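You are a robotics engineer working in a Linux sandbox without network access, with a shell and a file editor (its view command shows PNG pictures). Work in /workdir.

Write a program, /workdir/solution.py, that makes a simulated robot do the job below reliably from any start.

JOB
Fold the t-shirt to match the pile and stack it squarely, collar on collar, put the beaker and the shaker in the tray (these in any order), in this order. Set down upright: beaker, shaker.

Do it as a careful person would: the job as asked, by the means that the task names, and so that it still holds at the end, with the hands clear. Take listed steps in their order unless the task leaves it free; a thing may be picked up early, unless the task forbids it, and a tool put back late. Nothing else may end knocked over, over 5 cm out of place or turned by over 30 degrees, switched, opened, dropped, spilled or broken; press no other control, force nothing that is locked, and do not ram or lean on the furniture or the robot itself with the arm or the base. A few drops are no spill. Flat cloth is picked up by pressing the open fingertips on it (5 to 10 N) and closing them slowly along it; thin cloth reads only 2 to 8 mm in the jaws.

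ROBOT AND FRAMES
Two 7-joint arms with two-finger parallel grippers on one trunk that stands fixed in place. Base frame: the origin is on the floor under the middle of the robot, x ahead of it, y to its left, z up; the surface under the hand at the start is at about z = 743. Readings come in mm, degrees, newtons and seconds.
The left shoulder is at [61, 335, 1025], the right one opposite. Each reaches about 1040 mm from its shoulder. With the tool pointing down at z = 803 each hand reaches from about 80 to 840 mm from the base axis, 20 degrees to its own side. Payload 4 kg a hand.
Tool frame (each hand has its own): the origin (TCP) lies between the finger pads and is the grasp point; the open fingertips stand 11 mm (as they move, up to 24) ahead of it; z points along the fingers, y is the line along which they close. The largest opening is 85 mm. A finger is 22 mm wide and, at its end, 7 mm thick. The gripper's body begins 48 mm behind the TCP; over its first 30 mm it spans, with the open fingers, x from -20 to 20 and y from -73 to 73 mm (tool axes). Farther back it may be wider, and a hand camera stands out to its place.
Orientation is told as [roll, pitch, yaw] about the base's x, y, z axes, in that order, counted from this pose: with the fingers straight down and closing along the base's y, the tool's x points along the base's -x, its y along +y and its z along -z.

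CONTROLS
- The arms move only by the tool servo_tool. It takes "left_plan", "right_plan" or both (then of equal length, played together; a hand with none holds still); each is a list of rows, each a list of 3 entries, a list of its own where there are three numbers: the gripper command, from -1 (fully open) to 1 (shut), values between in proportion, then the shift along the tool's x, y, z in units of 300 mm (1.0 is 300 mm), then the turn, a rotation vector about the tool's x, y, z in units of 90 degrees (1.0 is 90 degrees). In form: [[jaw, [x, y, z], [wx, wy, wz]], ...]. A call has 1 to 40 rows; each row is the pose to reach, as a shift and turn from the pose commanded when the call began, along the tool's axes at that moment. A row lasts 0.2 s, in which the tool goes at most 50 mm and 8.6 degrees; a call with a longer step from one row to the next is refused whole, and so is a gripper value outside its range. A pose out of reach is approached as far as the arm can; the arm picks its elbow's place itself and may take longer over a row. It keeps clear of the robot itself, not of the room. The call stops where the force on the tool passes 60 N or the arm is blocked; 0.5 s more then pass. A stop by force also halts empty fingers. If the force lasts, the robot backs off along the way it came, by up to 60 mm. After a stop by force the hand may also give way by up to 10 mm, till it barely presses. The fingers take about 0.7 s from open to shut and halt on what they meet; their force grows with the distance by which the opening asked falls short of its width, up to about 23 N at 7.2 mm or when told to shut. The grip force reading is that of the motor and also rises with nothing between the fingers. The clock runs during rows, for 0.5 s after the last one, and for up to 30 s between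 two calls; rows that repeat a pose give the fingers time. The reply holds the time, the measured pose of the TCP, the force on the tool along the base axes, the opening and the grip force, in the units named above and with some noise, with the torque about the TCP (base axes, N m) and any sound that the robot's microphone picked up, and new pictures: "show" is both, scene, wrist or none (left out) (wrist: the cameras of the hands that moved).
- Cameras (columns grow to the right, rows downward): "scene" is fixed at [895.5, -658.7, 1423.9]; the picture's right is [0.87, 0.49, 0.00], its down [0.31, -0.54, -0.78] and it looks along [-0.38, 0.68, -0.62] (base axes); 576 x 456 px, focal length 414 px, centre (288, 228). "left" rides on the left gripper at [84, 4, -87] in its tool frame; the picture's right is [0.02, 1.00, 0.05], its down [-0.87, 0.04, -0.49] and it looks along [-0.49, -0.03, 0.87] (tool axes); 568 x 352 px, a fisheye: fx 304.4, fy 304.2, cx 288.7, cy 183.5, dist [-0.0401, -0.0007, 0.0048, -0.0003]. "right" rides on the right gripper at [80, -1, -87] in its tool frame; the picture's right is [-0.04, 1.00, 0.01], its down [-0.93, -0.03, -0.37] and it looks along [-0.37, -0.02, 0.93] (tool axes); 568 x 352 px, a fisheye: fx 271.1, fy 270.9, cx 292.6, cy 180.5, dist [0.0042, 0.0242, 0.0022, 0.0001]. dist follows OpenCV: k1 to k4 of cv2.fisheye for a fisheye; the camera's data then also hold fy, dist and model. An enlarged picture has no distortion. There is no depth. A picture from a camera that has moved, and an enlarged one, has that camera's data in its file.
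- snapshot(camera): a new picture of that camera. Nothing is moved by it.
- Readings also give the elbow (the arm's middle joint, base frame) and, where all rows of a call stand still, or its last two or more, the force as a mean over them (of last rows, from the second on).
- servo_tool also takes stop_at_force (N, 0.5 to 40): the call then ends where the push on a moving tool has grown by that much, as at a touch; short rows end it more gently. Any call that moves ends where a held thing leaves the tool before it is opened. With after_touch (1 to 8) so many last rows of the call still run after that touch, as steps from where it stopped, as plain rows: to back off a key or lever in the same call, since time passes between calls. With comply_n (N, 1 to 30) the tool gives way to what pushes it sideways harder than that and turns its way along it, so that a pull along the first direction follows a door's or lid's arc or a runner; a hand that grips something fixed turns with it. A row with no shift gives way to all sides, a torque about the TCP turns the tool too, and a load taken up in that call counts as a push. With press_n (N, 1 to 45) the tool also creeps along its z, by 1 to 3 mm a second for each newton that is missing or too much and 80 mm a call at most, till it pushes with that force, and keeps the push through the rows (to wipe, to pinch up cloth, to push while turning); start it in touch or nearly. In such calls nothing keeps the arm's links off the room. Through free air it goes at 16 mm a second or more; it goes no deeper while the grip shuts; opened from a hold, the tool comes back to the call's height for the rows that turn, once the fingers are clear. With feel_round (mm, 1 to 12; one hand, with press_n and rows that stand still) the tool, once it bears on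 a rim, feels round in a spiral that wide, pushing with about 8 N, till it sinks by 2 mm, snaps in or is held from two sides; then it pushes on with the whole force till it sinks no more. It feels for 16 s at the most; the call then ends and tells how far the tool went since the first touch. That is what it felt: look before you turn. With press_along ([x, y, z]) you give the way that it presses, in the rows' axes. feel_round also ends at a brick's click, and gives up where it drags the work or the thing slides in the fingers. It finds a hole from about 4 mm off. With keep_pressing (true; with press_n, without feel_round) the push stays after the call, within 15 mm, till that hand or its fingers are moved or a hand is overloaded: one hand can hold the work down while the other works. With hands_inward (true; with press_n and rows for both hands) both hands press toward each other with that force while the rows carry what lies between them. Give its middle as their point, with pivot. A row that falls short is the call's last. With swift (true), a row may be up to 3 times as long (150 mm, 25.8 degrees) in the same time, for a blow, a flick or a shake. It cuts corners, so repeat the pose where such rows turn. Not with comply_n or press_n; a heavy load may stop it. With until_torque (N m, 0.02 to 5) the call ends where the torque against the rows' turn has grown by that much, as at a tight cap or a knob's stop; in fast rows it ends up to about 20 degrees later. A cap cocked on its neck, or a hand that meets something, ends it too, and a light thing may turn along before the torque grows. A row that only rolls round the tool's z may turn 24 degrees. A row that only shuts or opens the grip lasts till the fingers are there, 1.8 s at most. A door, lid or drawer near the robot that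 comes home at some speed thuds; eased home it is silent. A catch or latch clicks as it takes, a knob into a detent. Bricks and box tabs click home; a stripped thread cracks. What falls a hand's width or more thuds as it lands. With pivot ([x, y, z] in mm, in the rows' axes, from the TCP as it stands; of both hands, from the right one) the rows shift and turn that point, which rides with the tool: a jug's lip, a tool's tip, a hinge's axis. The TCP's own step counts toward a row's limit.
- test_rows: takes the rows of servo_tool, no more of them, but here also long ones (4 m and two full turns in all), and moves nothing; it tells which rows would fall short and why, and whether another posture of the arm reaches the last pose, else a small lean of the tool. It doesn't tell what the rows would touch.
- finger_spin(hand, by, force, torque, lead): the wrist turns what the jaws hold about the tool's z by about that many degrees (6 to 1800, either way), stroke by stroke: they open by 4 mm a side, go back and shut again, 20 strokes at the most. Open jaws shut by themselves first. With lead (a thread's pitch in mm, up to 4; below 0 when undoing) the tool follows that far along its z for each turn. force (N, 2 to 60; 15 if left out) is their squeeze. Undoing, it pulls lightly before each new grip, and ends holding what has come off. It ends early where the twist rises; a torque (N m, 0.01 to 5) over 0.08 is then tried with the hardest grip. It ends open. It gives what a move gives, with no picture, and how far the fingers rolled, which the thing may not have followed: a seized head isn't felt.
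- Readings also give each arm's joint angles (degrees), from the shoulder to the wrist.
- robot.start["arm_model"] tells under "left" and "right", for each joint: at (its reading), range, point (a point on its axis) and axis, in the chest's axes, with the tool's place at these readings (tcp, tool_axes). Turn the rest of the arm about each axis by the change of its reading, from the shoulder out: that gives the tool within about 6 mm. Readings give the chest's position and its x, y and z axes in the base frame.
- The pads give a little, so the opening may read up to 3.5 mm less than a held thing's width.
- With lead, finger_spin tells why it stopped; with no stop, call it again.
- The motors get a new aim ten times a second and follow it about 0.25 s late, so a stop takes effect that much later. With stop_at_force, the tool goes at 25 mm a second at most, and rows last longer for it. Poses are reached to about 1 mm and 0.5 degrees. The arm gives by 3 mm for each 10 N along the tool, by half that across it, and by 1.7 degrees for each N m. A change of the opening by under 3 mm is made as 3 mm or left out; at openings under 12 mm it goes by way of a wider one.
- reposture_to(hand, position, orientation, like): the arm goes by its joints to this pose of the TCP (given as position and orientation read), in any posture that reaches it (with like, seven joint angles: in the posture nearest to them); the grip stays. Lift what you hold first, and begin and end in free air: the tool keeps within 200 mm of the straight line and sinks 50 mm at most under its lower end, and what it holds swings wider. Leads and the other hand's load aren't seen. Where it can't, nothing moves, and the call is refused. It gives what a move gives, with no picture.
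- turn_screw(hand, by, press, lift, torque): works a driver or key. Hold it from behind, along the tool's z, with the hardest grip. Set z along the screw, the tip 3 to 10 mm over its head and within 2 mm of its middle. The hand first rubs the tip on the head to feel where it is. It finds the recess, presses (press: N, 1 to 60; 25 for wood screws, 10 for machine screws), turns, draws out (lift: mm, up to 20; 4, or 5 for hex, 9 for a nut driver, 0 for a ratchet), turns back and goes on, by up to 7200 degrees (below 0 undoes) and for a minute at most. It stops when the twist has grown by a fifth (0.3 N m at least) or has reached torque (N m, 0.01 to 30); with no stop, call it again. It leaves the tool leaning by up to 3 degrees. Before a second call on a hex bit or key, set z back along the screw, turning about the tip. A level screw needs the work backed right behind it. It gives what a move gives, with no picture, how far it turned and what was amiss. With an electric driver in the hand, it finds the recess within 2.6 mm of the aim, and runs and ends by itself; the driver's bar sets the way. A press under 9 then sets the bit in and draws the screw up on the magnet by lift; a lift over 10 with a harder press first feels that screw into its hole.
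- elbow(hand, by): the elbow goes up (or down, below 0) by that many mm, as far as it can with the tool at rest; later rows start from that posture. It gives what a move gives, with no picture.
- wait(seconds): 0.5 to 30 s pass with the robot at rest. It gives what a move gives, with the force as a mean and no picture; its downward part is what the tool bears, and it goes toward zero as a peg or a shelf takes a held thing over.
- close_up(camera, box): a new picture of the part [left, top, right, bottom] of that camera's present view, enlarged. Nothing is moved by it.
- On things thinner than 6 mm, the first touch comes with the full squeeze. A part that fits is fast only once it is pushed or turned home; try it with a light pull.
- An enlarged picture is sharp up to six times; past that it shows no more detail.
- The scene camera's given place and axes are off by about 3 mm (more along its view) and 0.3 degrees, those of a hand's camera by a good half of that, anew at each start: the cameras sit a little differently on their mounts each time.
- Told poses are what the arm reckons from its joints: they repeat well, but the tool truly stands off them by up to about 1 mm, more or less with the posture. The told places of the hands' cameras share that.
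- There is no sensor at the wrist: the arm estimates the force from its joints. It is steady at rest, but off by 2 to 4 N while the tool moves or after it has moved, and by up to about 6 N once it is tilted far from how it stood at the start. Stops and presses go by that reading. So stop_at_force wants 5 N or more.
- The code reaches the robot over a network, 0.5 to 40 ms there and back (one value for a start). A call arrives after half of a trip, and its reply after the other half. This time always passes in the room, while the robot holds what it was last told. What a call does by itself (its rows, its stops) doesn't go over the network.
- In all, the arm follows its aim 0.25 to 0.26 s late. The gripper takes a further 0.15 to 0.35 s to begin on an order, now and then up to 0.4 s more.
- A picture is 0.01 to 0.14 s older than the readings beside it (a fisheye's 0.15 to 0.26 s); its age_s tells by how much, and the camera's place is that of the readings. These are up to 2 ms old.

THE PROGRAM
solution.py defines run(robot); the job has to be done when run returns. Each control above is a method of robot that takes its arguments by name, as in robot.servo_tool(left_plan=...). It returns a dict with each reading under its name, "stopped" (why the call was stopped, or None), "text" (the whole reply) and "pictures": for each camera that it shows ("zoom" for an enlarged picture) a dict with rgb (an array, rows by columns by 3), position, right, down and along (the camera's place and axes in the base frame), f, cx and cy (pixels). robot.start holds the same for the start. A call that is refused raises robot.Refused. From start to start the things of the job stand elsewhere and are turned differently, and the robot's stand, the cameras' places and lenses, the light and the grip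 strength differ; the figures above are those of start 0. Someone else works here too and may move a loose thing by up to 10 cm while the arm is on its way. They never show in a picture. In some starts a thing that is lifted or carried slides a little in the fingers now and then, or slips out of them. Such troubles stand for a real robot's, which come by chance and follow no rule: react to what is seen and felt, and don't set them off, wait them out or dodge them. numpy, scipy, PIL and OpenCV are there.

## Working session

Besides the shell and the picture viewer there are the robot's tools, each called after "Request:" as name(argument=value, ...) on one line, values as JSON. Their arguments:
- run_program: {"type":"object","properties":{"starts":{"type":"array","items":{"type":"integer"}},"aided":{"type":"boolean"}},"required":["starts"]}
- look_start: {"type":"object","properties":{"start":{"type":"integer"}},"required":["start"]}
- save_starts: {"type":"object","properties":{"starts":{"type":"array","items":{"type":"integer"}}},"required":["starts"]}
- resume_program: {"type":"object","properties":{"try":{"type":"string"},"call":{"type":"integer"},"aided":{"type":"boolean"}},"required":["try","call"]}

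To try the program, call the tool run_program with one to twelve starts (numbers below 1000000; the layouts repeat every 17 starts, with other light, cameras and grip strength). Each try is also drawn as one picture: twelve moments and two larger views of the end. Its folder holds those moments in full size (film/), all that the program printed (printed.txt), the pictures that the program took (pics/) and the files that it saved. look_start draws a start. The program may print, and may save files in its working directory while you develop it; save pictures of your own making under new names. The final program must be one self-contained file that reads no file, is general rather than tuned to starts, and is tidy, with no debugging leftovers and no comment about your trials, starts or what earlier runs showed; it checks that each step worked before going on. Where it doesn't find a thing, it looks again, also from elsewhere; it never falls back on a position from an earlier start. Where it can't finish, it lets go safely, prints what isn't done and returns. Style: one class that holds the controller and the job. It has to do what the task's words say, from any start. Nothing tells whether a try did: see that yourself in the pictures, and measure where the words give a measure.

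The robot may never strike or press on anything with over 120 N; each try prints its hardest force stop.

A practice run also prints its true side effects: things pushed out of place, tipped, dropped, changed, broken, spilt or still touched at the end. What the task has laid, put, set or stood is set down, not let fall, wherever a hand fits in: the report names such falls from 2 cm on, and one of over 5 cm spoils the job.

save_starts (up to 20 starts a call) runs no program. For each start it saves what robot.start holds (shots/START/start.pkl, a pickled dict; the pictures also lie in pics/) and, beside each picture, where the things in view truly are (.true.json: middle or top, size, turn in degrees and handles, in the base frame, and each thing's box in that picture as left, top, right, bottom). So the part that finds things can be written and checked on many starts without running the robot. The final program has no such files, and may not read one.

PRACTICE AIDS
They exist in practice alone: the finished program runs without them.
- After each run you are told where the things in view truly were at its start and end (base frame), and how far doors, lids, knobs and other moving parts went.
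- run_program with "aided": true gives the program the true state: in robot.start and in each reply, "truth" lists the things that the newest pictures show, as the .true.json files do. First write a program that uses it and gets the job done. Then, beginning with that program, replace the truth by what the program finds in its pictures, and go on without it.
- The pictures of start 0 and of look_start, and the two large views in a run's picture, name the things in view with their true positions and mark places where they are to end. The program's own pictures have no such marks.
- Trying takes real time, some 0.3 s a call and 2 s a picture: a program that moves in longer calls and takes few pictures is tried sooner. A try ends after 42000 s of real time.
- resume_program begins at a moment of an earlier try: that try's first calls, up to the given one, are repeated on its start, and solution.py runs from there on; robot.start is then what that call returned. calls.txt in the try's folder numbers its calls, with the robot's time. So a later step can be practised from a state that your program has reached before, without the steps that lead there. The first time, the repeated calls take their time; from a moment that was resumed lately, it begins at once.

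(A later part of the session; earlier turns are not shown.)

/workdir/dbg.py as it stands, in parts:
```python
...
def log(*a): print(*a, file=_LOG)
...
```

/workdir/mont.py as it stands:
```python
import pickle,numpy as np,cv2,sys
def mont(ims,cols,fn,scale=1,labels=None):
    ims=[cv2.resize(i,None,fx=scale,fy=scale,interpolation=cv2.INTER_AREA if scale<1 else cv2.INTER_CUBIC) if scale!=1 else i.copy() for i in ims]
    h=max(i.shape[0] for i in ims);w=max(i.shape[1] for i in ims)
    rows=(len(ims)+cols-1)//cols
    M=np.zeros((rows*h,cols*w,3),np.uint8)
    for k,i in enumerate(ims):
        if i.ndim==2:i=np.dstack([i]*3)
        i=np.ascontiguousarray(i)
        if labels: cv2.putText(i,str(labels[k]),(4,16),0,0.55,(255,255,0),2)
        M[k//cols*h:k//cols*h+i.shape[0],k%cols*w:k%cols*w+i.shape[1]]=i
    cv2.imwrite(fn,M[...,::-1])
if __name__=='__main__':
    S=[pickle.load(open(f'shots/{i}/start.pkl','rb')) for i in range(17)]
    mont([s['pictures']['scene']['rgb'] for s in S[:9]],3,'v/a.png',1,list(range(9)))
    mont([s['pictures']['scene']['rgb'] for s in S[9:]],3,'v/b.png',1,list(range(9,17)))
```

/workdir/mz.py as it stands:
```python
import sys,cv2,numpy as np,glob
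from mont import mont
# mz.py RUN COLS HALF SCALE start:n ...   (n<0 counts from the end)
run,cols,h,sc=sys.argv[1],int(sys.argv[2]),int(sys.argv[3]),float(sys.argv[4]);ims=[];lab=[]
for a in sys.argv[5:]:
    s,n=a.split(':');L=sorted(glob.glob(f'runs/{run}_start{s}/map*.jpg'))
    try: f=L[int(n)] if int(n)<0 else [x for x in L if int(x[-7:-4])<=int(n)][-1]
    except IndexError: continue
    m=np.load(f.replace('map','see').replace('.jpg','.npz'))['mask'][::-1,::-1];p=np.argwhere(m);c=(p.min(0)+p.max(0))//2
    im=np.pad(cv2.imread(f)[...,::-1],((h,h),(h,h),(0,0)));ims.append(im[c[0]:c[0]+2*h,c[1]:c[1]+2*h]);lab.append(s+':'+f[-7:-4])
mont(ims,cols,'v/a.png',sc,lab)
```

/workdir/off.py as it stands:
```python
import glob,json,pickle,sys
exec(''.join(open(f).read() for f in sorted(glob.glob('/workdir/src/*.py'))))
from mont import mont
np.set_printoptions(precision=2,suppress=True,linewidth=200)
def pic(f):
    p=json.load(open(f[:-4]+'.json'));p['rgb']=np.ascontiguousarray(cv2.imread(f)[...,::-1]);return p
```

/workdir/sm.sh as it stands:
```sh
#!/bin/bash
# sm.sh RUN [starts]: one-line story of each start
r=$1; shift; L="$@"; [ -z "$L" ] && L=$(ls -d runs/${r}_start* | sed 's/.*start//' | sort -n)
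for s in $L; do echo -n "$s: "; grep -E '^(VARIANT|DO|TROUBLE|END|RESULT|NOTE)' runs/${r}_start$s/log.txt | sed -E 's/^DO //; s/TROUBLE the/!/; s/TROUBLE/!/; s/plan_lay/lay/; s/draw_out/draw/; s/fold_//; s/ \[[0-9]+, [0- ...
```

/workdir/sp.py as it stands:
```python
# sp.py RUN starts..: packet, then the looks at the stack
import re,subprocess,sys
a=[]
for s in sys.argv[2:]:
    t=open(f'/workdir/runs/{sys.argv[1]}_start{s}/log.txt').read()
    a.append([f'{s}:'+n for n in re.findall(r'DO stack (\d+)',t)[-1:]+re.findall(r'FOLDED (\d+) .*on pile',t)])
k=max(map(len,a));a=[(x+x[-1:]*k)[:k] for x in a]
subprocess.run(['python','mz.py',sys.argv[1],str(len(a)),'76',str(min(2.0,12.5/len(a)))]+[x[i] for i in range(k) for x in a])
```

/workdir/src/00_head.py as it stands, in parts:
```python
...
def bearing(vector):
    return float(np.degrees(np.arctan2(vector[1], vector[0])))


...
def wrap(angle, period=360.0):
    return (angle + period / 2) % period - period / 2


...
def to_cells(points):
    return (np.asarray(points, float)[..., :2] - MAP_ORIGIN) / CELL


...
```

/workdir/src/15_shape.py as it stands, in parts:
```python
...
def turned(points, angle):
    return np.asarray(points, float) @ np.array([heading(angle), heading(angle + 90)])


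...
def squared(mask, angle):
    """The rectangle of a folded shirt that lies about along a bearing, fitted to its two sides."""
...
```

```bash
cd /workdir && cat src/40_cups.py
```

```text
    # ------------------------------------------------------------------ beaker and shaker

    def cup_height(self, name):
        return CUPS[name] * self.radii[name]

    def measure_cup(self, view, name):
        """Axis and radius of a standing cup in a slanting view: the beaker by its rim, the shaker by its foot."""
        mask = view["beaker" if name == "beaker" else "deep brown"] & self.table & ~self.places["pile"]
        parts = [part for part in blobs(filled(morph(mask, cv2.MORPH_CLOSE, 8)), 500)
                 if name == "beaker" or (part & self.places["tray"]).sum() < 0.5 * part.sum()]
        if not parts:
            return None
        part = min(parts, key=lambda part: distance(middle(part), self.cups[name]))
        rays = outline(part) - view["eye"][:2]
        toward = unit(rays.mean(0))
        angles = np.arctan2(rays @ left_of(toward), rays @ toward)
        if np.ptp(angles) > 1.2:
            return None
        spread = np.sin(np.ptp(angles) / 2)
        toward = heading(bearing(toward) + np.degrees(angles.max() + angles.min()) / 2)
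        if name == "beaker":
            far, eye_height = (rays @ toward).max(), view["eye"][2] - self.table_z
            away = far / (1 + spread + CUPS[name] * spread * far / eye_height)
            return view["eye"][:2] + away * toward, away * spread
        away = ((rays @ toward).min() - CELL) / (1 - spread)
        return view["eye"][:2] + away * toward, away * spread + 1.25 * CELL

    def cup_top(self, hand, name):
        """Where the round top of a standing cup shows under the hand, near its known place; or None."""
        view = self.look(hand, self.cups[name], 120)
        eye = view["eye"]
        scale = 1 / (1 - self.cup_height(name) / (eye[2] - self.table_z))
        expected = eye[:2] + scale * (self.cups[name] - eye[:2])
        slopes = np.stack(np.gradient(np.log(cv2.GaussianBlur(view["rgb"], (0, 0), 0.8)), axis=(0, 1)), -1)
        spokes = np.array([heading(angle) for angle in range(0, 360, 10)])
        shifts = np.mgrid[-50:51:2, -50:51:2].reshape(2, -1).T
        fits = []
        for size in scale * self.radii[name] * np.arange(0.85, 1.15, 0.03):
            edges = np.abs((sample(slopes, expected + shifts[:, None] + size * spokes) * spokes[:, None]).sum(-1))
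            scores = np.minimum(edges.max(-1) / 0.06, 1).mean(1)
            fits.append((scores.max(), scores.argmax()))
        score, best = max(fits)
        return self.cups[name] + shifts[best] / scale if score > 0.55 else None

    def sight_cup(self, hand, name):
        """Measure a cup from close by, from a side where nothing stands before it, or else from above."""
        place = self.cups[name]
        room = clearance_map(self.tall_things(name))
        sides = []
        for angle in range(0, 360, 30):
            try:
                at = self.overhead(hand, place + 190 * heading(angle), 170)
            except Trouble:
                continue
            if -0.75 - (at[LEAN] - 25) / 30 < heading(angle) @ heading(at[TURN]) < 0.15:
                sides.append((min(sample(room, place + 60 * heading(angle)), 60) - at[LEAN] / 5, at))
        for _, at in sorted(sides, key=lambda side: -side[0])[:3]:
            self.travel(**{hand: at})
            cup = self.measure_cup(self.look(hand, place, 170), name)
            if cup and 20 < cup[1] < 36:
                self.cups[name], self.radii[name] = cup
                return
        self.find_cup_top(hand, name)

    def find_cup_top(self, hand, name):
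        self.travel(**{hand: self.overhead(hand, self.cups[name], 170)})
        place = self.cup_top(hand, name)
        if place is None:
            raise Trouble(f"the {name} was not found standing")
        self.cups[name] = place

    def see_lying(self, hand, name):
        """The bearing from foot to top of a cup that lies on its side; None if it does not.

        The beaker's top is the end with the sharp corners, the shaker's the one with the shiny cap.
        """
        radius = self.radii[name]
        for _ in range(2):
            self.travel(**{hand: self.overhead(hand, self.cups[name], 200)})
            view = self.look(hand, self.cups[name], 130, radius)
            mask = view[name] | (view["brown"] & (clearance_map(self.places["tray"]) > 16) & (name == "shaker"))
            mask = morph(mask & self.table & ~self.tall_things(name), cv2.MORPH_CLOSE, 12)
            parts = blobs(morph(mask, cv2.MORPH_OPEN, 12), 1.8 * radius ** 2)
            if not parts:
                return None
            body = hull(mask & morph(parts[0], cv2.MORPH_DILATE, 10))
            centre = self.cups[name] = middle(body)
        border = outline(body) - centre

        def extent(angle):
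            return (border @ heading(angle)).max()

        def streaks(angle):
            band = np.dstack(np.mgrid[5:12:2, -0.8 * radius:0.8 * radius:2]) + [extent(angle), 0]
            return np.ptp(sample(view["rgb"][..., 1], centre + turned(band, angle)).mean(0))

        if name == "beaker":
            top = max(range(0, 360, 3), key=lambda angle: extent(angle + 45) + extent(angle - 45) - extent(angle) / 2)
        else:
            top = max(bearing(rectangle(border)[1]) + np.arange(0, 360, 90), key=streaks)
        self.cups[name] = centre + (LYING_SHARE * self.cup_height(name) - extent(top + 180)) * heading(top)
        return top

    def tall_things(self, apart_from):
        """A map of what a low hand must keep off."""
        mask = self.places["pile"] | self.places.get("shirt", False)
        for name, place in self.cups.items():
            if name != apart_from:
                mask = mask | (np.linalg.norm(GRID - place, axis=-1) < 32)
        return mask

    def cup_holds(self, hand, point, rotations, room):
        """Poses with a point between the pads, one for each rotation of the hand, and their merits."""
        poses = np.zeros((len(rotations), 7))
        poses[:, TURN:GAP], poses[:, GAP] = rotations.as_euler("ZYX", degrees=True) * [1, -1, 1], OPEN
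        off_line = wrap(poses[:, TURN] - self.azimuth(hand, point))
        poses[:, TURN], axes = self.azimuth(hand, point) + off_line, tool_axes(poses)
        poses[:, :3] = point + PAD * axes[..., 2]
        fingers = point + box_corners((-14, 14), (-68, -45, 45, 68), (0,)) @ axes.transpose(0, 2, 1)
        balls, ease = self.arm_balls(hand, poses), self.ease(hand, poses)
        heights = balls[..., 2] - ARM_RADII - self.table_z
        space = np.c_[sample(room, fingers), np.maximum(sample(room, balls) - ARM_RADII + 25, heights - 60)].min(1)
        merits = (np.minimum(space, 35) + np.minimum(ease, 8) - np.abs(off_line) / 15
                  - np.abs(poses[:, LEAN]) / 4 - np.abs(poses[:, ROLL]))
        return poses, np.where((ease > 0) & (space > 4) & (heights.min(1) > 4) & (poses[:, LEAN] > -42), merits, -np.inf)

    def low_route(self, hand, start, goal, room):
        """Corners of a way across the table that keeps off tall things and within reach."""
        step = 5
        points, space = GRID[::step, ::step], room[::step, ::step]
        reach = np.linalg.norm(points - self.shoulder[hand][:2], axis=-1)
        limit = max(700, *(distance(end, self.shoulder[hand][:2]) for end in (start, goal)))
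        inside = clearance_map(~self.table)[::step, ::step]
        cost = (1 + (np.maximum(95 - space, 0) / 14) ** 3 + np.maximum(reach - limit, 0) / 4
                + np.maximum(60 - inside, 0)).ravel()
        index = np.arange(cost.size).reshape(space.shape)
        pairs = [(index[1:], index[:-1]), (index[:, 1:], index[:, :-1]),
                 (index[1:, 1:], index[:-1, :-1]), (index[1:, :-1], index[:-1, 1:])]
        a, b = (np.concatenate([pair[k].ravel() for pair in pairs]) for k in (0, 1))
        points = points.reshape(-1, 2)
        weights = (cost[a] + cost[b]) * np.linalg.norm(points[a] - points[b], axis=1)
        first, node = (np.linalg.norm(points - end, axis=1).argmin() for end in (start, goal))
        _, before = dijkstra(coo_matrix((weights, (a, b)), (cost.size,) * 2), directed=False,
                             indices=first, return_predecessors=True)
        route = [goal]
        while node != first:
            node = before[node]
            route.append(points[node])
        return cv2.approxPolyDP(np.float32([start, *route[::-1]]), 10, False)[:, 0]

    def plan_carry(self, hand, name, goal, holds=UPRIGHT_HOLDS, changes=SPINS, heights=None):
        """Poses that take a cup low over the table to a goal and whether that way is free; None if this hand cannot.

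        The hand begins in one of the rotations given as holds, and undergoes one of the changes on its
        way. The heights are those of the gripped point at the start and at the goal.
        """
        room = clearance_map(self.tall_things(name))
        route = self.low_route(hand, self.cups[name], goal, np.minimum(room, clearance_map(self.places["tray"]) + 45))
        route = np.vstack([resample(route, 22), goal])
        heights = heights or [GRIP_SHARE * self.cup_height(name)] * 2
        route = np.c_[route, self.table_z + np.linspace(*heights, len(route))]
        shares = np.clip(np.linspace(-0.3, 1.3, len(route)), 0, 1)[:, None]
        (firsts, merits), best, best_merit = self.cup_holds(hand, route[0], holds, room), None, -np.inf
        for index in np.flatnonzero(np.isfinite(merits)):
            lasts, gains = self.cup_holds(hand, route[-1], changes * holds[index], room)
            gains -= np.abs(lasts[:, TURN] - firsts[index, TURN]) / 20
            for end in np.argsort(-gains)[:3]:
                path = firsts[index] + shares * (lasts[end] - firsts[index])
                path[:, :3] = route + PAD * tool_axes(path)[..., 2]
                if merits[index] + gains[end] > best_merit and self.ease(hand, path).min() > -2:
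                    best, best_merit = (path, sample(room, route).min() > 30), merits[index] + gains[end]
        return best

    def grip_cup(self, hand, name, grip):
        """Come down on a cup from above it and close the fingers; tells whether they hold it."""
        self.move(speed=25, stop_at_force=9, **{hand: grip})
        if self.at[hand][Z] > grip[Z] + 10:
            return False
        self.move(**{hand: [changed(self.at[hand], gap=gap) for gap in np.linspace(OPEN, 2 * self.radii[name] - 12, 7)]})
        self.set_gap(0, hand)
        if self.gap(hand) < 35:
            self.set_gap(OPEN, hand)
        return self.holds(hand)

    def put_cup(self, hand, name, path, free):
        """Carry the gripped cup along a path, lower it till it touches and let go."""
        width, floor, hover = self.gap(hand), path[-1][Z], changed(path[-1], gap=0, up=CUP_LIFT)
        lifted = [changed(at, gap=0, up=CUP_LIFT if free else 125) for at in path]
        for speed, part in ((60, lifted[:1]), (100, [*lifted[1:], hover])):
            if self.gap(hand) > width - 15:
                self.move(speed=speed, **{hand: part})
        self.rest()
        held, arrived = self.gap(hand) > width - 15, self.arrived(hand, hover)
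        self.cups[name] = (self.at[hand][:3] - PAD * tool_axes(self.at[hand])[:, 2])[:2]
        if held and sample(self.places["tray"], path[[0, -1]]).tolist() == [False, True] and not self.tray_below(hand):
            self.put_cup(hand, name, path[::-1], free)
            raise Trouble("the tray has been moved")
        if held:
            self.move(speed=12, stop_at_force=6, **{hand: changed(self.at[hand], z=floor - 12)})
            self.move(**{hand: [changed(self.at[hand], gap=gap) for gap in np.linspace(width - 4, min(width + 20, OPEN), 5)]})
            self.rest()
        self.move(speed=100, **{hand: [changed(self.at[hand], up=50), self.above(hand, self.at[hand], 150)]})
        if not (held and arrived):
            raise Trouble(f"the {name} did not get to its place")

    def tray_below(self, hand):
        """Whether the tray's rim still shows where it was seen, around the cups that hide parts of it."""
        view = self.look(hand, middle(self.places["tray"]), 130)
        rim = outline(self.places["tray"])
        for place, height in product(self.cups.values(), range(0, 130, 20)):
            rim = rim[np.linalg.norm(raised(view, rim, self.table_z, height) - place, axis=-1) > 36]
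        misses = sample(clearance_map(view["brown"]), rim[sample(view["seen"], rim)]) > 9
        return misses.sum() <= 0.3 * len(misses)

    def carry_cup(self, hand, name, goal):
        """Pick up a standing cup once two looks agree on its place, and stand it at the goal; False if this hand cannot."""
        top = None
        for attempt in range(5):
            before = self.cups[name]
            if top is not None and attempt % 2 == 0:
                self.cups[name] = top
            else:
                self.sight_cup(hand, name)
            plan = self.plan_carry(hand, name, goal)
            if plan is None:
                return False
            self.travel(**{hand: self.above(hand, plan[0][0], 105)})
            top = self.cup_top(hand, name)
            second_look = before if top is None and attempt else top
            if (second_look is not None and distance(second_look, self.cups[name]) < 10
                    and self.grip_cup(hand, name, plan[0][0])):
                self.put_cup(hand, name, *plan)
                return True
        raise Trouble(f"the {name} could not be gripped")

    def plan_righting(self, name, top):
        """A hand and its carry that stand a lying cup up, or else lay it where that can be done."""
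        radius = self.radii[name]
        upright = SPINS * Rotation.from_rotvec([*(88 * heading(top - 90)), 0], degrees=True)
        for (stand, askew), hand in product(((True, [0]), (False, [0]), (False, [-25, 25])), HANDS):
            goal = self.free_place(name, self.cups[name], [hand], reach=600)
            angles = product(top + np.add.outer([0, 180], askew).ravel(), range(-20, 21, 10), range(-55, 36, 15))
            holds = Rotation.from_euler("ZXY", list(angles), degrees=True)
            if stand:
                plan = self.plan_carry(hand, name, goal, holds, upright, (radius, LYING_SHARE * self.cup_height(name)))
            else:
                across = spins(self.azimuth(hand, goal) - top + np.array([90, -90]))
                plan = self.plan_carry(hand, name, goal, holds, across, (radius, radius))
            if plan:
                return hand, plan
        raise Trouble(f"the {name} lies where no hand can stand it up")

    def stand_up(self, name):
        """If a cup lies on its side, stand it up again."""
        for _ in range(6):
            hand = min(HANDS, key=lambda hand: distance(self.cups[name], self.shoulder[hand][:2]))
            self.go_home(OTHER[hand])
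            top = self.see_lying(hand, name)
            if top is None:
                return
            hand, (path, free) = self.plan_righting(name, top)
            self.go_home(OTHER[hand])
            self.approach(hand, path[0])
            self.travel(**{hand: self.above(hand, path[0], 85)})
            if self.grip_cup(hand, name, path[0]):
                self.put_cup(hand, name, path, free)
        raise Trouble(f"the {name} would not stand")

    def free_place(self, name, wish, hands, reach=830, allowed=True):
        """The clear place nearest to a wished one that these hands reach."""
        room = clearance_map(self.tall_things(name) | self.places["tray"])
        cost = np.linalg.norm(GRID - wish, axis=-1) + 6 * np.maximum(90 - room, 0)
        for hand in hands:
            cost += 4 * np.maximum(np.linalg.norm(GRID - self.shoulder[hand][:2], axis=-1) - reach, 0)
        cost[~(allowed & (clearance_map(~self.table) > 75) & (room > 50))] = np.inf
        return to_points(np.unravel_index(cost.argmin(), MAP_SHAPE))

    def bring_cup(self, name, goal):
        """Stand a cup at a goal on the right, if need be passing it from hand to hand by way of the table."""
        self.go_home("left")
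        if self.plan_carry("right", name, goal) and self.carry_cup("right", name, goal):
            return
        self.go_home("right")
        wish = self.spot(220, self.on_table(self.pile["centre"])[1] + 280)
        passed = self.carry_cup("left", name, self.free_place(name, wish, HANDS))
        self.go_home("left")
        if not (passed and self.carry_cup("right", name, goal)):
            raise Trouble(f"no hand can carry the {name}")

    def clear_the_table(self):
        """Stand the cups beyond the tray, where the shirt cannot sweep them over."""
        for _ in range(7):
            beyond, along = self.on_table(middle(self.places["tray"]))
            in_the_way = [name for name in CUPS if self.on_table(self.cups[name])[1] > self.lane()[0] - 45]
            if not in_the_way:
                return
            name = min(in_the_way, key=lambda name: self.on_table(self.cups[name])[1])
            wish = self.spot(beyond + 130, along + 145 - 125 * len(in_the_way))
            aside = self.on_table(GRID)[..., 1] < self.lane()[0] - 85
            self.bring_cup(name, self.free_place(name, wish, ["right"], allowed=aside))
            self.take_stock()
        raise Trouble("the cups could not be moved out of the shirt's way")

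    def fill_tray(self):
        """Stand the beaker and the shaker side by side in the tray."""
        for _ in range(5):
            centre, axis, length, width = self.find_tray()
            outside = [name for name in CUPS if (np.abs(turned(self.cups[name] - centre, -bearing(axis)))
                                                 > np.array([length, width]) / 2 - self.radii[name] + 3).any()]
            if not outside:
                return
            name = min(outside, key=lambda name: distance(self.cups[name], centre))
            other = self.cups["shaker" if name == "beaker" else "beaker"]
            ends = [centre + side * (length / 4 - 3) * axis for side in (1, -1)]
            self.bring_cup(name, max(ends, key=lambda end: distance(end, other)))
            self.stand_up(name)
            self.find_cup_top("right", name)
        raise Trouble("the cups would not stand in the tray")
```

```bash
cd /workdir && W=60 ./sm.sh 023 | head -40; cat sk.py; cat ov.py; ls runs 2>/dev/null | tail -3; ls | head -80
```

```text
35: V 28 11 18 4;draw 89 0.02;lay 114 0.39 H 0 1;lay 126 0.71 S 0 1;NOTE [7,10,41,9,-1];sides 138 0.79;over 138;over 153;NOTE strip [442,186,92] False;! shirt's sides did not fold straight;lay 182 0.35 S 0 1;lay 182 0.35 S 90 1;lay 182 0.35 S 90 -1;lay 182 0.35 S 0 -1;lay 182 0.35 S 180 1;lay 182 0.35 S 180 -1;draw 182 0.35;lay 208 0.48 S 0 1;lay 208 0.48 S 90 1;NOTE [36,38,38,8,89];lay 220 0.66 H 0 1;lay 232 0.68 S 0 1;NOTE [6,6,32,10,4];sides 244 0.82;over 244;over 257;NOTE strip [448,192,92] True;across 269;stack 282 [244,191,92] 4 ;NOTE piled [222,197,92] [0,-4] 14 True;RESULT [[-109,87],[-101,-100],[86,-96],[87,93],[94,1]] top 3;fill_tray 312;END w4224;
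36: V 28 6 0 8;draw 74 -0.04;lay 100 0.31 S 0 -1;lay 112 0.42 H 0 1;lay 125 0.84 S 0 1;NOTE [6,8,20,13,-2];sides 137 0.84;over 137;over 149;NOTE strip [445,197,91] True;across 162;stack 174 [244,194,90] -3 ;NOTE piled [224,201,91] [2,-10] 30 False;RESULT [[-103,77],[-100,-118],[77,-105],[91,79],[82,10]] top;! shirt does not lie squarely on the pile;draw 233 0.13;lay 258 0.26 H 0 1;lay 271 0.44 S 0 1;NOTE [10,12,30,8,-4];sides 283 0.77;over 283;over 296;NOTE strip [447,191,91] True;across 308;stack 320 [235,197,90] -2 ;NOTE piled [215,196,93] [3,-10] 10 True;RESULT [[-92,95],[-99,-94],[97,-89],[88,92],[92,-5]] top 38.;fill_tray 351;! shaker did not get to its place;fill_tray 380;END w4718;
37: V 28 11 0 4;draw 73 0.04;lay 97 0.41 H 0 1;lay 109 0.75 S 0 1;NOTE [4,6,37,12,0];sides 121 0.8;over 121;over 133;NOTE strip [447,185,96] True;across 145;stack 159 [240,190,93] -3 ;NOTE piled [222,195,91] [-1,9] 8 True;RESULT [[-100,94],[-107,-91],[90,-90],[93,91],[93,5]] top 31;fill_tray 192;take_off 253;END w3136;
38: V 28 6 18 4;draw 79 -0.02;! cloth slipped or caught;draw 92 0.02;lay 116 0.31 H 0 1;lay 128 0.74 S 0 1;NOTE [4,6,13,24,2];sides 140 0.88;over 140;over 152;NOTE strip [444,194,94] True;across 164;stack 177 [239,195,92] 3 ;NOTE piled [217,198,91] [-7,-3] 17 True;RESULT [[-102,89],[-107,-96],[82,-91],[84,87],[80,2]] top 47;fill_tray 210;take_off 271;END w3316;
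39: V 28 11 0 8;draw 112 -0.02;lay 138 0.4 H 0 1;lay 150 0.71 S 0 1;NOTE [8,8,20,8,7];sides 162 0.82;over 162;over 180;NOTE strip [440,203,88] True;across 192;stack 204 [242,200,90] 11 ;NOTE piled [221,212,89] [-2,-1] 25 False;RESULT [[-96,-87],[82,-95],[104,69],[-92,108],[81,-10]] top ;! shirt does not lie squarely on the pile;draw 266 0.08;draw 292 0.25;lay 316 0.33 H 0 -1;lay 316 0.33 H 90 -1;lay 329 0.25 H 0 -1;lay 341 0.33 H 0 1;draw 353 0.29;END w4689;
40: V 20 11 0 8;draw 93 0.02;draw 117 0.18;draw 139 0.17;draw 163 0.33;lay 188 0.61 H 0 1;lay 201 0.73 S 0 -1;lay 201 0.73 S 90 -1;NOTE [6,10,14,24,93];lay 215 0.79 S 0 1;NOTE [2,6,14,26,1];sides 229 0.83;over 229;over 241;NOTE strip [445,189,94] True;across 253;stack 267 [240,187,93] 1 ;NOTE piled [225,191,93] [0,1] 14 True;RESULT [[-114,-85],[77,-105],[101,75],[-104,91],[96,-5]] top;fill_tray 298;END w4157;
41: V 28 11 0 8;draw 95 -0.05;draw 121 0.21;draw 146 0.29;lay 171 0.38 S 0 -1;NOTE [88,88,88,16,7];lay 183 0.55 H 0 1;lay 195 0.68 S 0 1;NOTE [15,15,24,10,-4];sides 207 0.78;over 207;over 219;NOTE strip [438,195,93] True;across 231;stack 243 [250,198,89] -5 ;NOTE piled [231,198,90] [-10,-5] 17 True;RESULT [[-116,76],[-108,-101],[75,-105],[80,85],[87,-5]] top;fill_tray 275;END w4013;
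42: V 20 6 0 8;draw 81 -0.03;draw 110 0.19;lay 135 0.37 S 0 1;lay 135 0.37 S 90 1;NOTE [22,34,52,16,90];lay 149 0.6 S 0 1;NOTE [17,21,30,12,-4];lay 161 0.73 H 0 1;lay 173 0.73 S 0 1;NOTE [6,8,26,9,2];sides 185 0.91;over 185;over 203;NOTE strip [447,203,91] True;across 215;stack 229 [236,205,92] -11 ;NOTE piled [216,212,91] [8,4] 18 False;RESULT [[-96,97],[-106,-88],[75,-101],[100,78],[87,16]] top ;! shirt does not lie squarely on the pile;draw 290 0.04;END w4224;
43: V 20 6 18 8;draw 73 0.01;lay 97 0.4 H 0 1;lay 111 0.7 S 0 1;NOTE [2,2,33,27,-5];sides 123 0.75;over 123;over 135;NOTE strip [446,196,95] True;across 147;stack 160 [252,191,93] -5 ;! folded shirt does not match the pile;draw 179 0.24;! cloth slipped or caught;draw 192 0.09;! cloth slipped or caught;draw 210 0.12;lay 235 0.47 H 0 1;lay 247 0.71 S 0 1;NOTE [9,10,16,23,3];sides 259 0.78;over 259;over 272;NOTE strip [445,193,94] True;across 284;stack 297 [247,199,89] 0 ;NOTE piled [227,200,90] [-2,14] 20 True;RESULT [[-103,-90],[90,-89],[97,88],[-92,106],[92,-14]] top ;fill_tray 330;END w4644;
44: V 20 11 0 4;draw 91 0.0;lay 116 0.36 H 0 1;lay 129 0.74 S 0 1;NOTE [6,6,20,22,5];sides 141 0.81;over 141;over 153;NOTE strip [442,192,95] True;across 166;stack 179 [241,196,92] 0 ;NOTE piled [223,196,90] [-9,0] 12 True;RESULT [[-100,97],[-109,-89],[83,-101],[91,96],[90,1]] top 3;fill_tray 210;take_off 271;END w2969;
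45: V 28 6 0 4;draw 112 -0.03;lay 138 0.44 S 0 -1;NOTE [82,82,82,12,1];lay 151 0.47 H 0 1;lay 163 0.58 S 0 1;NOTE [10,11,25,15,0];sides 175 0.75;over 175;over 187;NOTE strip [449,199,90] True;across 200;stack 212 [243,211,89] -2 ;! folded shirt does not match the pile;draw 230 0.22;draw 254 0.31;lay 278 0.5 S 0 -1;NOTE [20,25,76,14,-9];lay 292 0.55 S 0 1;NOTE [10,16,37,14,-5];sides 304 0.77;over 304;over 317;NOTE strip [437,191,93] True;across 329;stack 342 [253,201,88] -6 ;! folded shirt does not match the pile;END w4460;
46: V 28 11 0 4;draw 93 -0.01;lay 117 0.35 H 0 1;lay 129 0.74 S 0 1;NOTE [3,3,14,22,1];sides 141 0.8;over 141;over 153;NOTE strip [450,197,94] True;across 165;stack 178 [247,201,91] -2 ;NOTE piled [224,209,93] [16,5] 20 True;RESULT [[-98,108],[-99,-89],[85,-102],[108,80],[93,-6]] top ;fill_tray 210;take_off 272;END w3039;
# sk.py RUN: true corners in the hands' frame before/after the flip
import re,sys,glob,numpy as np
I=lambda v:str(np.rint(v).astype(int).tolist()).replace(' ','')
for d in sorted(glob.glob(f'runs/{sys.argv[1]}_start*'),key=lambda d:int(d.split('start')[1])):
    t=open(d+'/log.txt').read()
    if 'DO stack' not in t: continue
    t=t[t.index('DO stack'):];o=d.split('start')[1].ljust(3);L=t.split('\n');k=0
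    for i,l in enumerate(L):
        m=re.match(r'#\d+ servo (pinch|follow)\S*turn_onto.* L(\S+) h(\S+) (\S+) g(\S+) .* R(\S+) h(\S+) (\S+) g(\S+)',l)
        c=m and re.search(r' C(\S+)',L[i+1])
        if c and k<3:
            a,b=np.array(eval(m[2])),np.array(eval(m[6]));y=(a-b)/np.linalg.norm(a-b);R=np.array([[y[1],-y[0]],y])
            q=(np.array(eval(c[1]))-(a+b)/2)@R.T;q=q[np.argsort(np.abs(q[:,0]))];q=np.vstack([p[np.argsort(-p[:,1])] for p in (q[:2],q[2:])]);k+=1
            o+=f' | {I(q)}'+(f' g{m[5]}/{m[9]}' if k>1 else '')+(f' {m[4]}{m[8]}' if k!=2 else f' h{m[3]}/{m[7]}')
    print(o)
# ov.py RUNS: measured overhang of the stack (far,left,near,right) against the true corners
from off import *
import re
I=lambda v:str(np.rint(v).astype(int).tolist()).replace(' ','')
for r in sys.argv[1:]:
  for d in sorted(glob.glob(f'runs/{r}_start*')):
    t=open(d+'/log.txt').read();F=list(re.finditer(r'FOLDED (\d+) (\S+) (\S+) (\S+) (\S+) print \S+( on pile (\S+))?',t))
    for p,f in zip(F,F[1:]):
        if f[6] and not p[6]:
            B=turned(outline(np.load(f'{d}/see{int(f[1]):03}.npz')['mask'])-eval(p[2]),-float(p[3]));h=np.array(eval(p[4]))/2
            b=re.search(r'RESULT (\S+) top (\S+)',t[f.end():f.end()+2500]);o=''
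            if b: R=np.array(eval(b[1]));o=I([max(R[:4,0].max(),R[4,0]+12)-110,R[:4,1].max()-91,-R[:4,0].min()+6-110,-R[:4,1].min()-91])+' neck'+I(R[4]-[97,0])+b[2]
            print(d[5:],I([*(B.max(0)-h),*(-B.min(0)-h)]),f[5],'print',f[7],'true',o)
023_start44
023_start45
023_start46
base.py
build.py
cr.py
dbg.py
e1.py
e2.py
e3.py
e4.py
e5.py
e6.py
e7.py
e8.py
e9.py
ed.py
geo.py
lg.sh
ln.py
log.txt
m.py
mm.py
mont.py
mt.py
mz.py
off.py
ov.py
p.py
p1.py
p2.py
p3.py
p4.py
p5.py
par.sh
pc.py
pics
pz.py
runs
shots
sk.py
sm.sh
sn.py
solution.py
sp.py
src
src_014
src_015
src_017
src_020
src_021
src_022
st.py
start0
sv.sh
t1.py
t10.py
t11.py
t12.py
t13.py
t14.py
t15.py
t16.py
t2.py
t3.py
t4.py
t5.py
t6.py
t7.py
t8.py
t9.py
tc.py
tl.sh
tp.py
v
```

```bash
cd /workdir && python sp.py 023 35 36 37 38 39 40 41 42 43 44 46 && python sk.py 023; python sk.py 022
```

```text
35  | [[-27,92],[-27,-90],[180,95],[176,-94]] [-79,15,11][-78,0,11] | [[-5,86],[-9,-88],[156,91],[151,-98]] g8.7/8.7 h7.9/5.8 | [[0,97],[10,-102],[-147,79],[-126,-108]] g8.4/8.4 [-79,15,-1][-79,0,0]
36  | [[-30,95],[-38,-73],[186,88],[167,-107]] [-105,15,11][-95,0,11] | [[-3,88],[-31,-61],[167,75],[137,-120]] g7.6/9.2 h7.9/6.1 | [[-2,96],[9,-100],[-144,66],[-117,-130]] g6.9/8.2 [-95,15,-1][-115,1,-1]
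37  | [[-26,101],[-27,-83],[183,89],[172,-98]] [-94,23,11][-94,0,11] | [[-6,94],[-6,-85],[163,87],[148,-101]] g7.9/7.6 h7.6/5.7 | [[0,102],[10,-89],[-142,83],[-126,-101]] g7.6/7.6 [-94,30,0][-95,0,-1]
38  | [[-25,97],[-24,-89],[182,100],[180,-87]] [-98,22,11][-78,0,10] | [[-9,97],[-34,-56],[157,94],[157,-93]] g8.8/8.8 h9.2/6.1 | [[10,96],[6,-95],[-136,87],[-134,-98]] g8.4/8.0 [-98,30,-1][-128,1,0]
39  | [[-29,95],[-26,-94],[173,99],[174,-86]] [-89,30,11][-79,0,11] | [[3,106],[-6,-85],[152,91],[149,-96]] g7.2/8.4 h10.1/5.7 | [[14,99],[1,-94],[-129,108],[-126,-86]] g6.8/8.4 [-79,45,0][-90,0,-1]
40  | [[-25,97],[-37,-79],[184,79],[172,-97]] [-96,15,11][-86,0,11] | [[-6,90],[-10,-82],[158,76],[147,-100]] g8.0/8.0 h8.0/5.9 | [[0,98],[1,-98],[-150,79],[-138,-95]] g8.0/8.0 [-96,15,-1][-105,1,-1]
41  | [[-23,100],[-29,-90],[187,76],[171,-106]] [-87,15,11][-87,0,11] | [[-8,92],[-10,-95],[169,70],[144,-112]] g6.4/8.4 h7.3/6.1 | [[6,90],[14,-100],[-154,56],[-120,-116]] g6.4/8.0 [-77,15,0][-77,0,-1]
42  | [[-20,102],[-31,-84],[187,89],[170,-101]] [-96,15,11][-76,0,10] | [[-4,99],[5,-105],[162,85],[149,-104]] g8.7/9.6 h8.2/5.6 | [[1,103],[7,-94],[-144,90],[-141,-97]] g7.8/8.1 [-86,15,0][-106,1,-1]
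43  | [[-32,96],[-30,-87],[170,102],[176,-93]] [-87,22,11][-77,0,11] | [[-1,92],[-7,-87],[145,101],[151,-94]] g9.3/8.7 h9.6/6.8 | [[-2,96],[9,-100],[-134,102],[-135,-90]] g8.7/8.4 [-66,38,-1][-77,0,0]
44  | [[-3,101],[-8,-91],[150,96],[154,-92]] [-86,23,11][-86,-1,12] | [[6,106],[10,-95],[-140,88],[-131,-97]] g8.4/8.1 h55.6/51.6
45 
46  | [[-1,94],[-7,-86],[165,91],[145,-101]] [80,0,-11][-81,-1,12] | [[-7,114],[10,-100],[-154,94],[-140,-90]] g8.4/8.0 h52.1/52.3
23  | [[-30,84],[-23,-86],[173,99],[178,-93]] [-98,15,11][-88,0,11] | [[-8,93],[-31,-61],[157,88],[155,-98]] g9.2/8.9 h8.0/6.2 | [[-1,97],[5,-93],[-139,84],[-140,-101]] g8.9/7.8 [-88,15,0][-108,0,0]
24  | [[-28,91],[-31,-80],[175,81],[169,-98]] [-85,15,11][-85,0,11] | [[-6,91],[-29,-56],[163,74],[144,-108]] g8.5/8.5 h8.1/5.5 | [[2,92],[18,-89],[-128,73],[-109,-106]] g8.1/8.1 [-85,15,0][-85,0,0]
26  | [[-20,97],[-28,-87],[187,88],[178,-98]] [-92,22,11][-81,0,11] | [[1,101],[-6,-88],[163,94],[160,-93]] g8.1/8.4 h9.6/5.7 | [[9,91],[19,-87],[-141,84],[-122,-101]] g7.8/8.4 [-61,37,-1][-82,0,0]
27  | [[-23,95],[-26,-83],[181,98],[176,-94]] [-80,23,11][-80,0,11] | [[-3,91],[-3,-89],[158,95],[152,-98]] g7.6/8.4 h7.8/6.7 | [[7,93],[5,-91],[-142,99],[-140,-92]] g7.2/7.9 [-80,30,-1][-80,0,-1]
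30  | [[-25,85],[-20,-88],[169,102],[171,-80]] [90,0,-11][-90,0,11] | [[-5,97],[0,-91],[148,98],[151,-84]] g8.8/8.0 h8.1/6.5 | [[11,100],[0,-95],[-137,88],[-135,-87]] g8.0/7.6 [90,0,0][-90,1,0]
31  | [[-22,92],[-23,-87],[178,95],[177,-91]] [-74,15,11][-75,0,11] | [[-5,95],[-6,-88],[161,87],[152,-100]] g7.6/8.8 h7.9/6.3 | [[9,91],[2,-93],[-148,89],[-140,-102]] g7.2/7.9 [-75,15,-1][-75,0,-1]
32  | [[-20,95],[-26,-87],[175,89],[175,-96]] [-86,15,11][-87,0,11] | [[-7,94],[-4,-87],[159,88],[154,-97]] g7.9/8.4 h8.6/6.5 | [[8,98],[3,-89],[-148,85],[-138,-100]] g7.7/7.7 [-86,15,-1][-86,1,0]
33  | [[-26,97],[-26,-91],[175,89],[183,-91]] [-81,15,11][-81,0,11] | [[-7,92],[-2,-97],[161,77],[155,-104]] g7.2/8.4 h7.0/6.1 | [[3,95],[10,-97],[-142,84],[-136,-96]] g6.4/8.0 [-81,15,0][-81,0,-1]
34  | [[-35,87],[-29,-82],[175,86],[172,-104]] [84,0,-11][-86,0,11] | [[-5,92],[-5,-100],[156,81],[145,-109]] g9.3/9.6 h7.9/6.6 | [[1,95],[-4,-113],[-147,72],[-129,-115]] g8.4/8.7 [94,0,1][-96,0,0]
```

View /workdir/v/a.png

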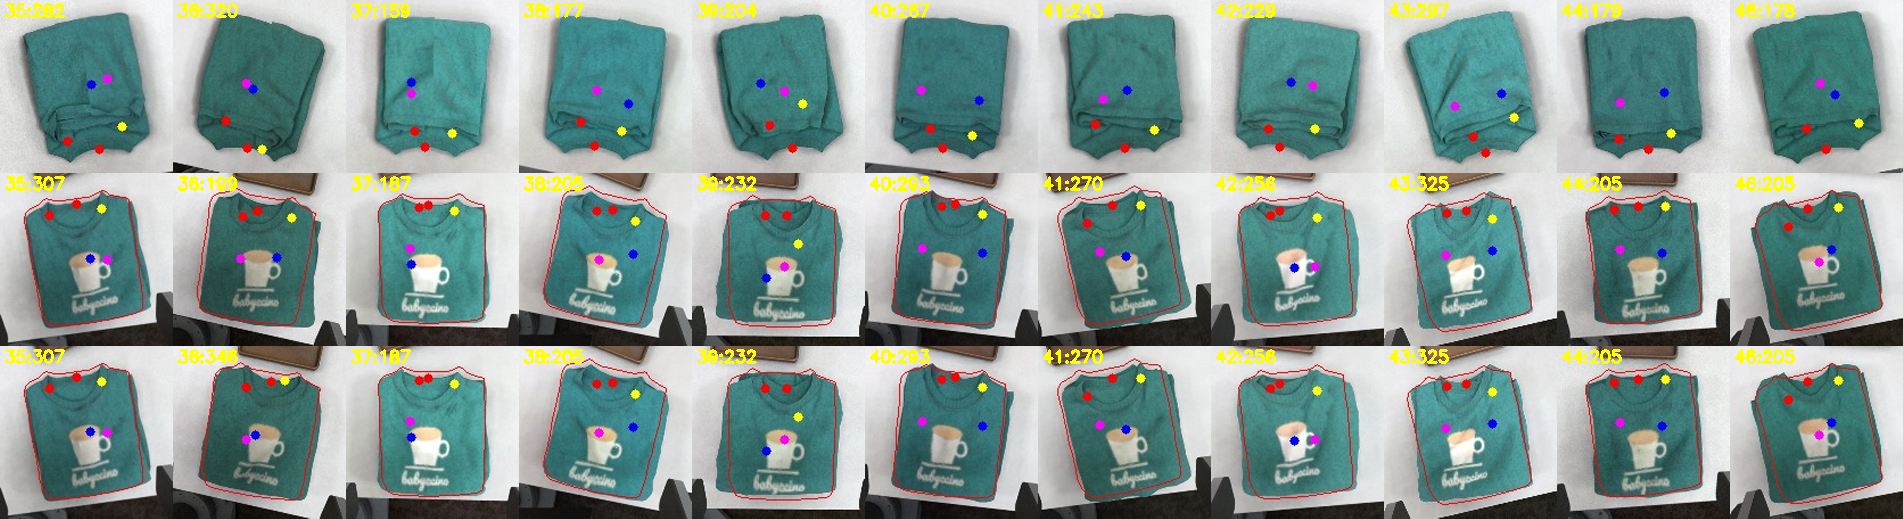

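```bash
cd /workdir && cat sp.py off.py; cat dbg.py | head -90; ls runs/023_start46 | head -40
```

```text
# sp.py RUN starts..: packet, then the looks at the stack
import re,subprocess,sys
a=[]
for s in sys.argv[2:]:
    t=open(f'/workdir/runs/{sys.argv[1]}_start{s}/log.txt').read()
    a.append([f'{s}:'+n for n in re.findall(r'DO stack (\d+)',t)[-1:]+re.findall(r'FOLDED (\d+) .*on pile',t)])
k=max(map(len,a));a=[(x+x[-1:]*k)[:k] for x in a]
subprocess.run(['python','mz.py',sys.argv[1],str(len(a)),'76',str(min(2.0,12.5/len(a)))]+[x[i] for i in range(k) for x in a])
import glob,json,pickle,sys
exec(''.join(open(f).read() for f in sorted(glob.glob('/workdir/src/*.py'))))
from mont import mont
np.set_printoptions(precision=2,suppress=True,linewidth=200)
def pic(f):
    p=json.load(open(f[:-4]+'.json'));p['rgb']=np.ascontiguousarray(cv2.imread(f)[...,::-1]);return p


# ---------------------------------------------------------------- debug harness
import time as _time, pickle as _pickle, traceback as _tb, sys as _sys
np.set_printoptions(precision=1, suppress=True, linewidth=200)
_LOG = open('log.txt', 'w', buffering=1)
_T0 = _time.time()
def log(*a): print(*a, file=_LOG)
def I(v): return str(np.rint(np.asarray(v, float)).astype(int).tolist()).replace(' ', '')
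class Spy:
    def __init__(s, robot):
        s.r = robot; s.start = robot.start; s.Refused = robot.Refused; s.n = 0; s.truth = {}; s.job = None
        s.take(robot.start); s.meta = []
    def take(s, r):
        for t in r.get('truth') or []:
            if t['name'] == 'tray' and 'top' not in t: continue
            if t['name'].startswith('folded') and t['name'] in s.truth and t['centre'][2] < s.truth[t['name']]['centre'][2] - 8: continue
            s.truth[t['name']] = t
    def __getattr__(s, name):
        def call(**kw):
            f = _sys._getframe(1); who = []
            while f and len(who) < 3:
                if f.f_code.co_name not in ('play', 'move', 'wrapped') and not f.f_code.co_name.startswith('<'): who.append(f.f_code.co_name)
                f = f.f_back
            try: r = getattr(s.r, name)(**kw)
            except s.Refused as e:
                log('  REFUSED', name, who, str(e)[:300]); raise
            s.n += 1; s.take(r)
            o = f'#{s.n} {name[:5]} {"<".join(who)} w{_time.time()-_T0:.0f}'
            if 'left_position' in r:
                o += f' t{r["time"]}'
                old = s.job.reading; s.job.reading = r
                for h in HANDS:
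                    if h + '_plan' in kw or kw.get('hand') == h or name == 'wait':
                        m = s.job.measured_pose(h)
                        o += f' {h[0].upper()}{I(m[:2])} h{m[2]-s.job.table_z:.1f} {I(m[3:6])} g{m[6]} F{s.job.force(h)} j{I(r[h+"_joint angles"])}'
                s.job.reading = old
                if r['stopped']: o += ' STOP ' + str(r['stopped'])[:200]
                for k in r:
                    if 'sound' in k or 'heard' in k: o += f' {k}:{r[k]}'
            log(o)
            sh = [t for t in r.get('truth') or [] if t['name'] == 'teal t-shirt']
            if r.get('pictures'):
                s.meta.append(dict(n=s.n, who=who, camera=kw.get('camera'), at={h: s.job.at[h].copy() for h in HANDS}, z=s.job.table_z, shirt=sh[0] if sh else None))
                _pickle.dump(s.meta, open('meta.pkl', 'wb'))
            if sh:
                o = f'      shirt {I(sh[0]["own_corners"])} neck{I(sh[0]["neck"])} C{I(np.array(sh[0]["corners"])[:,:2])} top{sh[0]["top_z"]-s.job.table_z:.0f}'
                if o != s.__dict__.get('lastsh'): log(o)
                s.lastsh = o
            return r
        return call
def save_map(name, rgb, marks=(), lines=()):
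    im = np.ascontiguousarray(np.clip(rgb * 200, 0, 255).astype(np.uint8))
    for k, L in enumerate(lines):
        cv2.polylines(im, [np.rint(to_cells(L)[:, ::-1]).astype(np.int32)], True, [(255, 0, 0), (0, 0, 255), (255, 0, 255)][k % 3], 1)
    for k, p in enumerate(marks):
        cv2.circle(im, tuple(int(c) for c in to_cells(p)[::-1]), 4, [(255, 0, 0), (255, 255, 0), (255, 0, 255), (0, 0, 255)][k % 4], -1)
    cv2.imwrite(name + '.jpg', im[::-1, ::-1, ::-1], [cv2.IMWRITE_JPEG_QUALITY, 93])
def run(robot):
    spy = Spy(robot); spy.resumed = None
    if robot.start.get('time', 1) != 0 or 'arm_model' not in robot.start:
        st = dict(robot.wait(seconds=0.5)); spy.resumed = st['time']; log('RESUMED', st['time'])
        st['arm_model'] = _MODEL; st['pictures'] = {h: robot.snapshot(camera=h)['pictures'][h] for h in HANDS}
        spy.start = st
    job = Dev(spy); spy.job = job
    try: job.main()
    except Exception:
        log(_tb.format_exc()); print(_tb.format_exc()[-100:])
    log('END', f'w{_time.time()-_T0:.0f} cpu{_time.process_time():.0f}')
after1.pkl
before1.pkl
calls.txt
film
film.png
laid1.pkl
log.txt
map093.jpg
map102.jpg
map117.jpg
map129.jpg
map141.jpg
map153.jpg
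map165.jpg
map178.jpg
map205.jpg
meta.pkl
pics
printed.txt
see093.npz
see102.npz
see117.npz
see129.npz
see141.npz
see153.npz
see165.npz
see178.npz
see205.npz
solution.py
```

```bash
cd /workdir && cat > al.py <<'E'
# al.py RUN starts: strip, packet, stack maps turned so that the axis is up
from off import *
import re
r=sys.argv[1];rows=[[],[],[]]
def cut(d,n,ang,h,c=None):
    Z=np.load(f'{d}/see{n:03}.npz');q=squared(Z['mask'],bearing(Z['frame'][1]) if ang is None else ang)
    im=cv2.imread(f'{d}/map{n:03}.jpg')[::-1,::-1]
    a=bearing(q['axis']) if c is None else ang;c=q['centre'] if c is None else c
    g=np.dstack(np.mgrid[h:-h:-0.8,125:-125:-0.8]);p=to_cells(c+turned(g,a)).astype(np.float32)
    o=cv2.remap(np.ascontiguousarray(im),p[...,1],p[...,0],cv2.INTER_CUBIC);o=np.clip(o*1.3,0,255).astype(np.uint8)
    for y in(-91,91):o[::3,int((125-y)/0.8)]=(0,0,255)
    cv2.putText(o,f'{d.split("start")[1]} {wrap(a-bearing(Z["frame"][1])):.0f}',(3,18),0,0.7,(0,0,255),2);return o
for s in sys.argv[2:]:
    d=f'runs/{r}_start{s}';t=open(d+'/log.txt').read()
    a,b=(int(re.findall(p,t)[0]) for p in (r'DO fold_across (\d+)',r'DO stack (\d+)'))
    rows[0].append(cut(d,a,None,235));rows[1].append(cut(d,b,None,135))
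    F=list(re.finditer(r'FOLDED (\d+) (\S+) (\S+) (\S+) (\S+) print \S+( on pile (\S+))?',t))
    P=[(p,f) for p,f in zip(F,F[1:]) if f[6] and not p[6]]
    rows[2].append(cut(d,int(P[0][1][1]),float(P[0][0][3]),135,np.array(eval(P[0][0][2]))) if P else rows[1][-1]*0)
cv2.imwrite('v/a.png',np.vstack([np.hstack(x) for x in rows]))
E
python al.py 023 36 39 41 42 44 46
```

```text
(no output)
```

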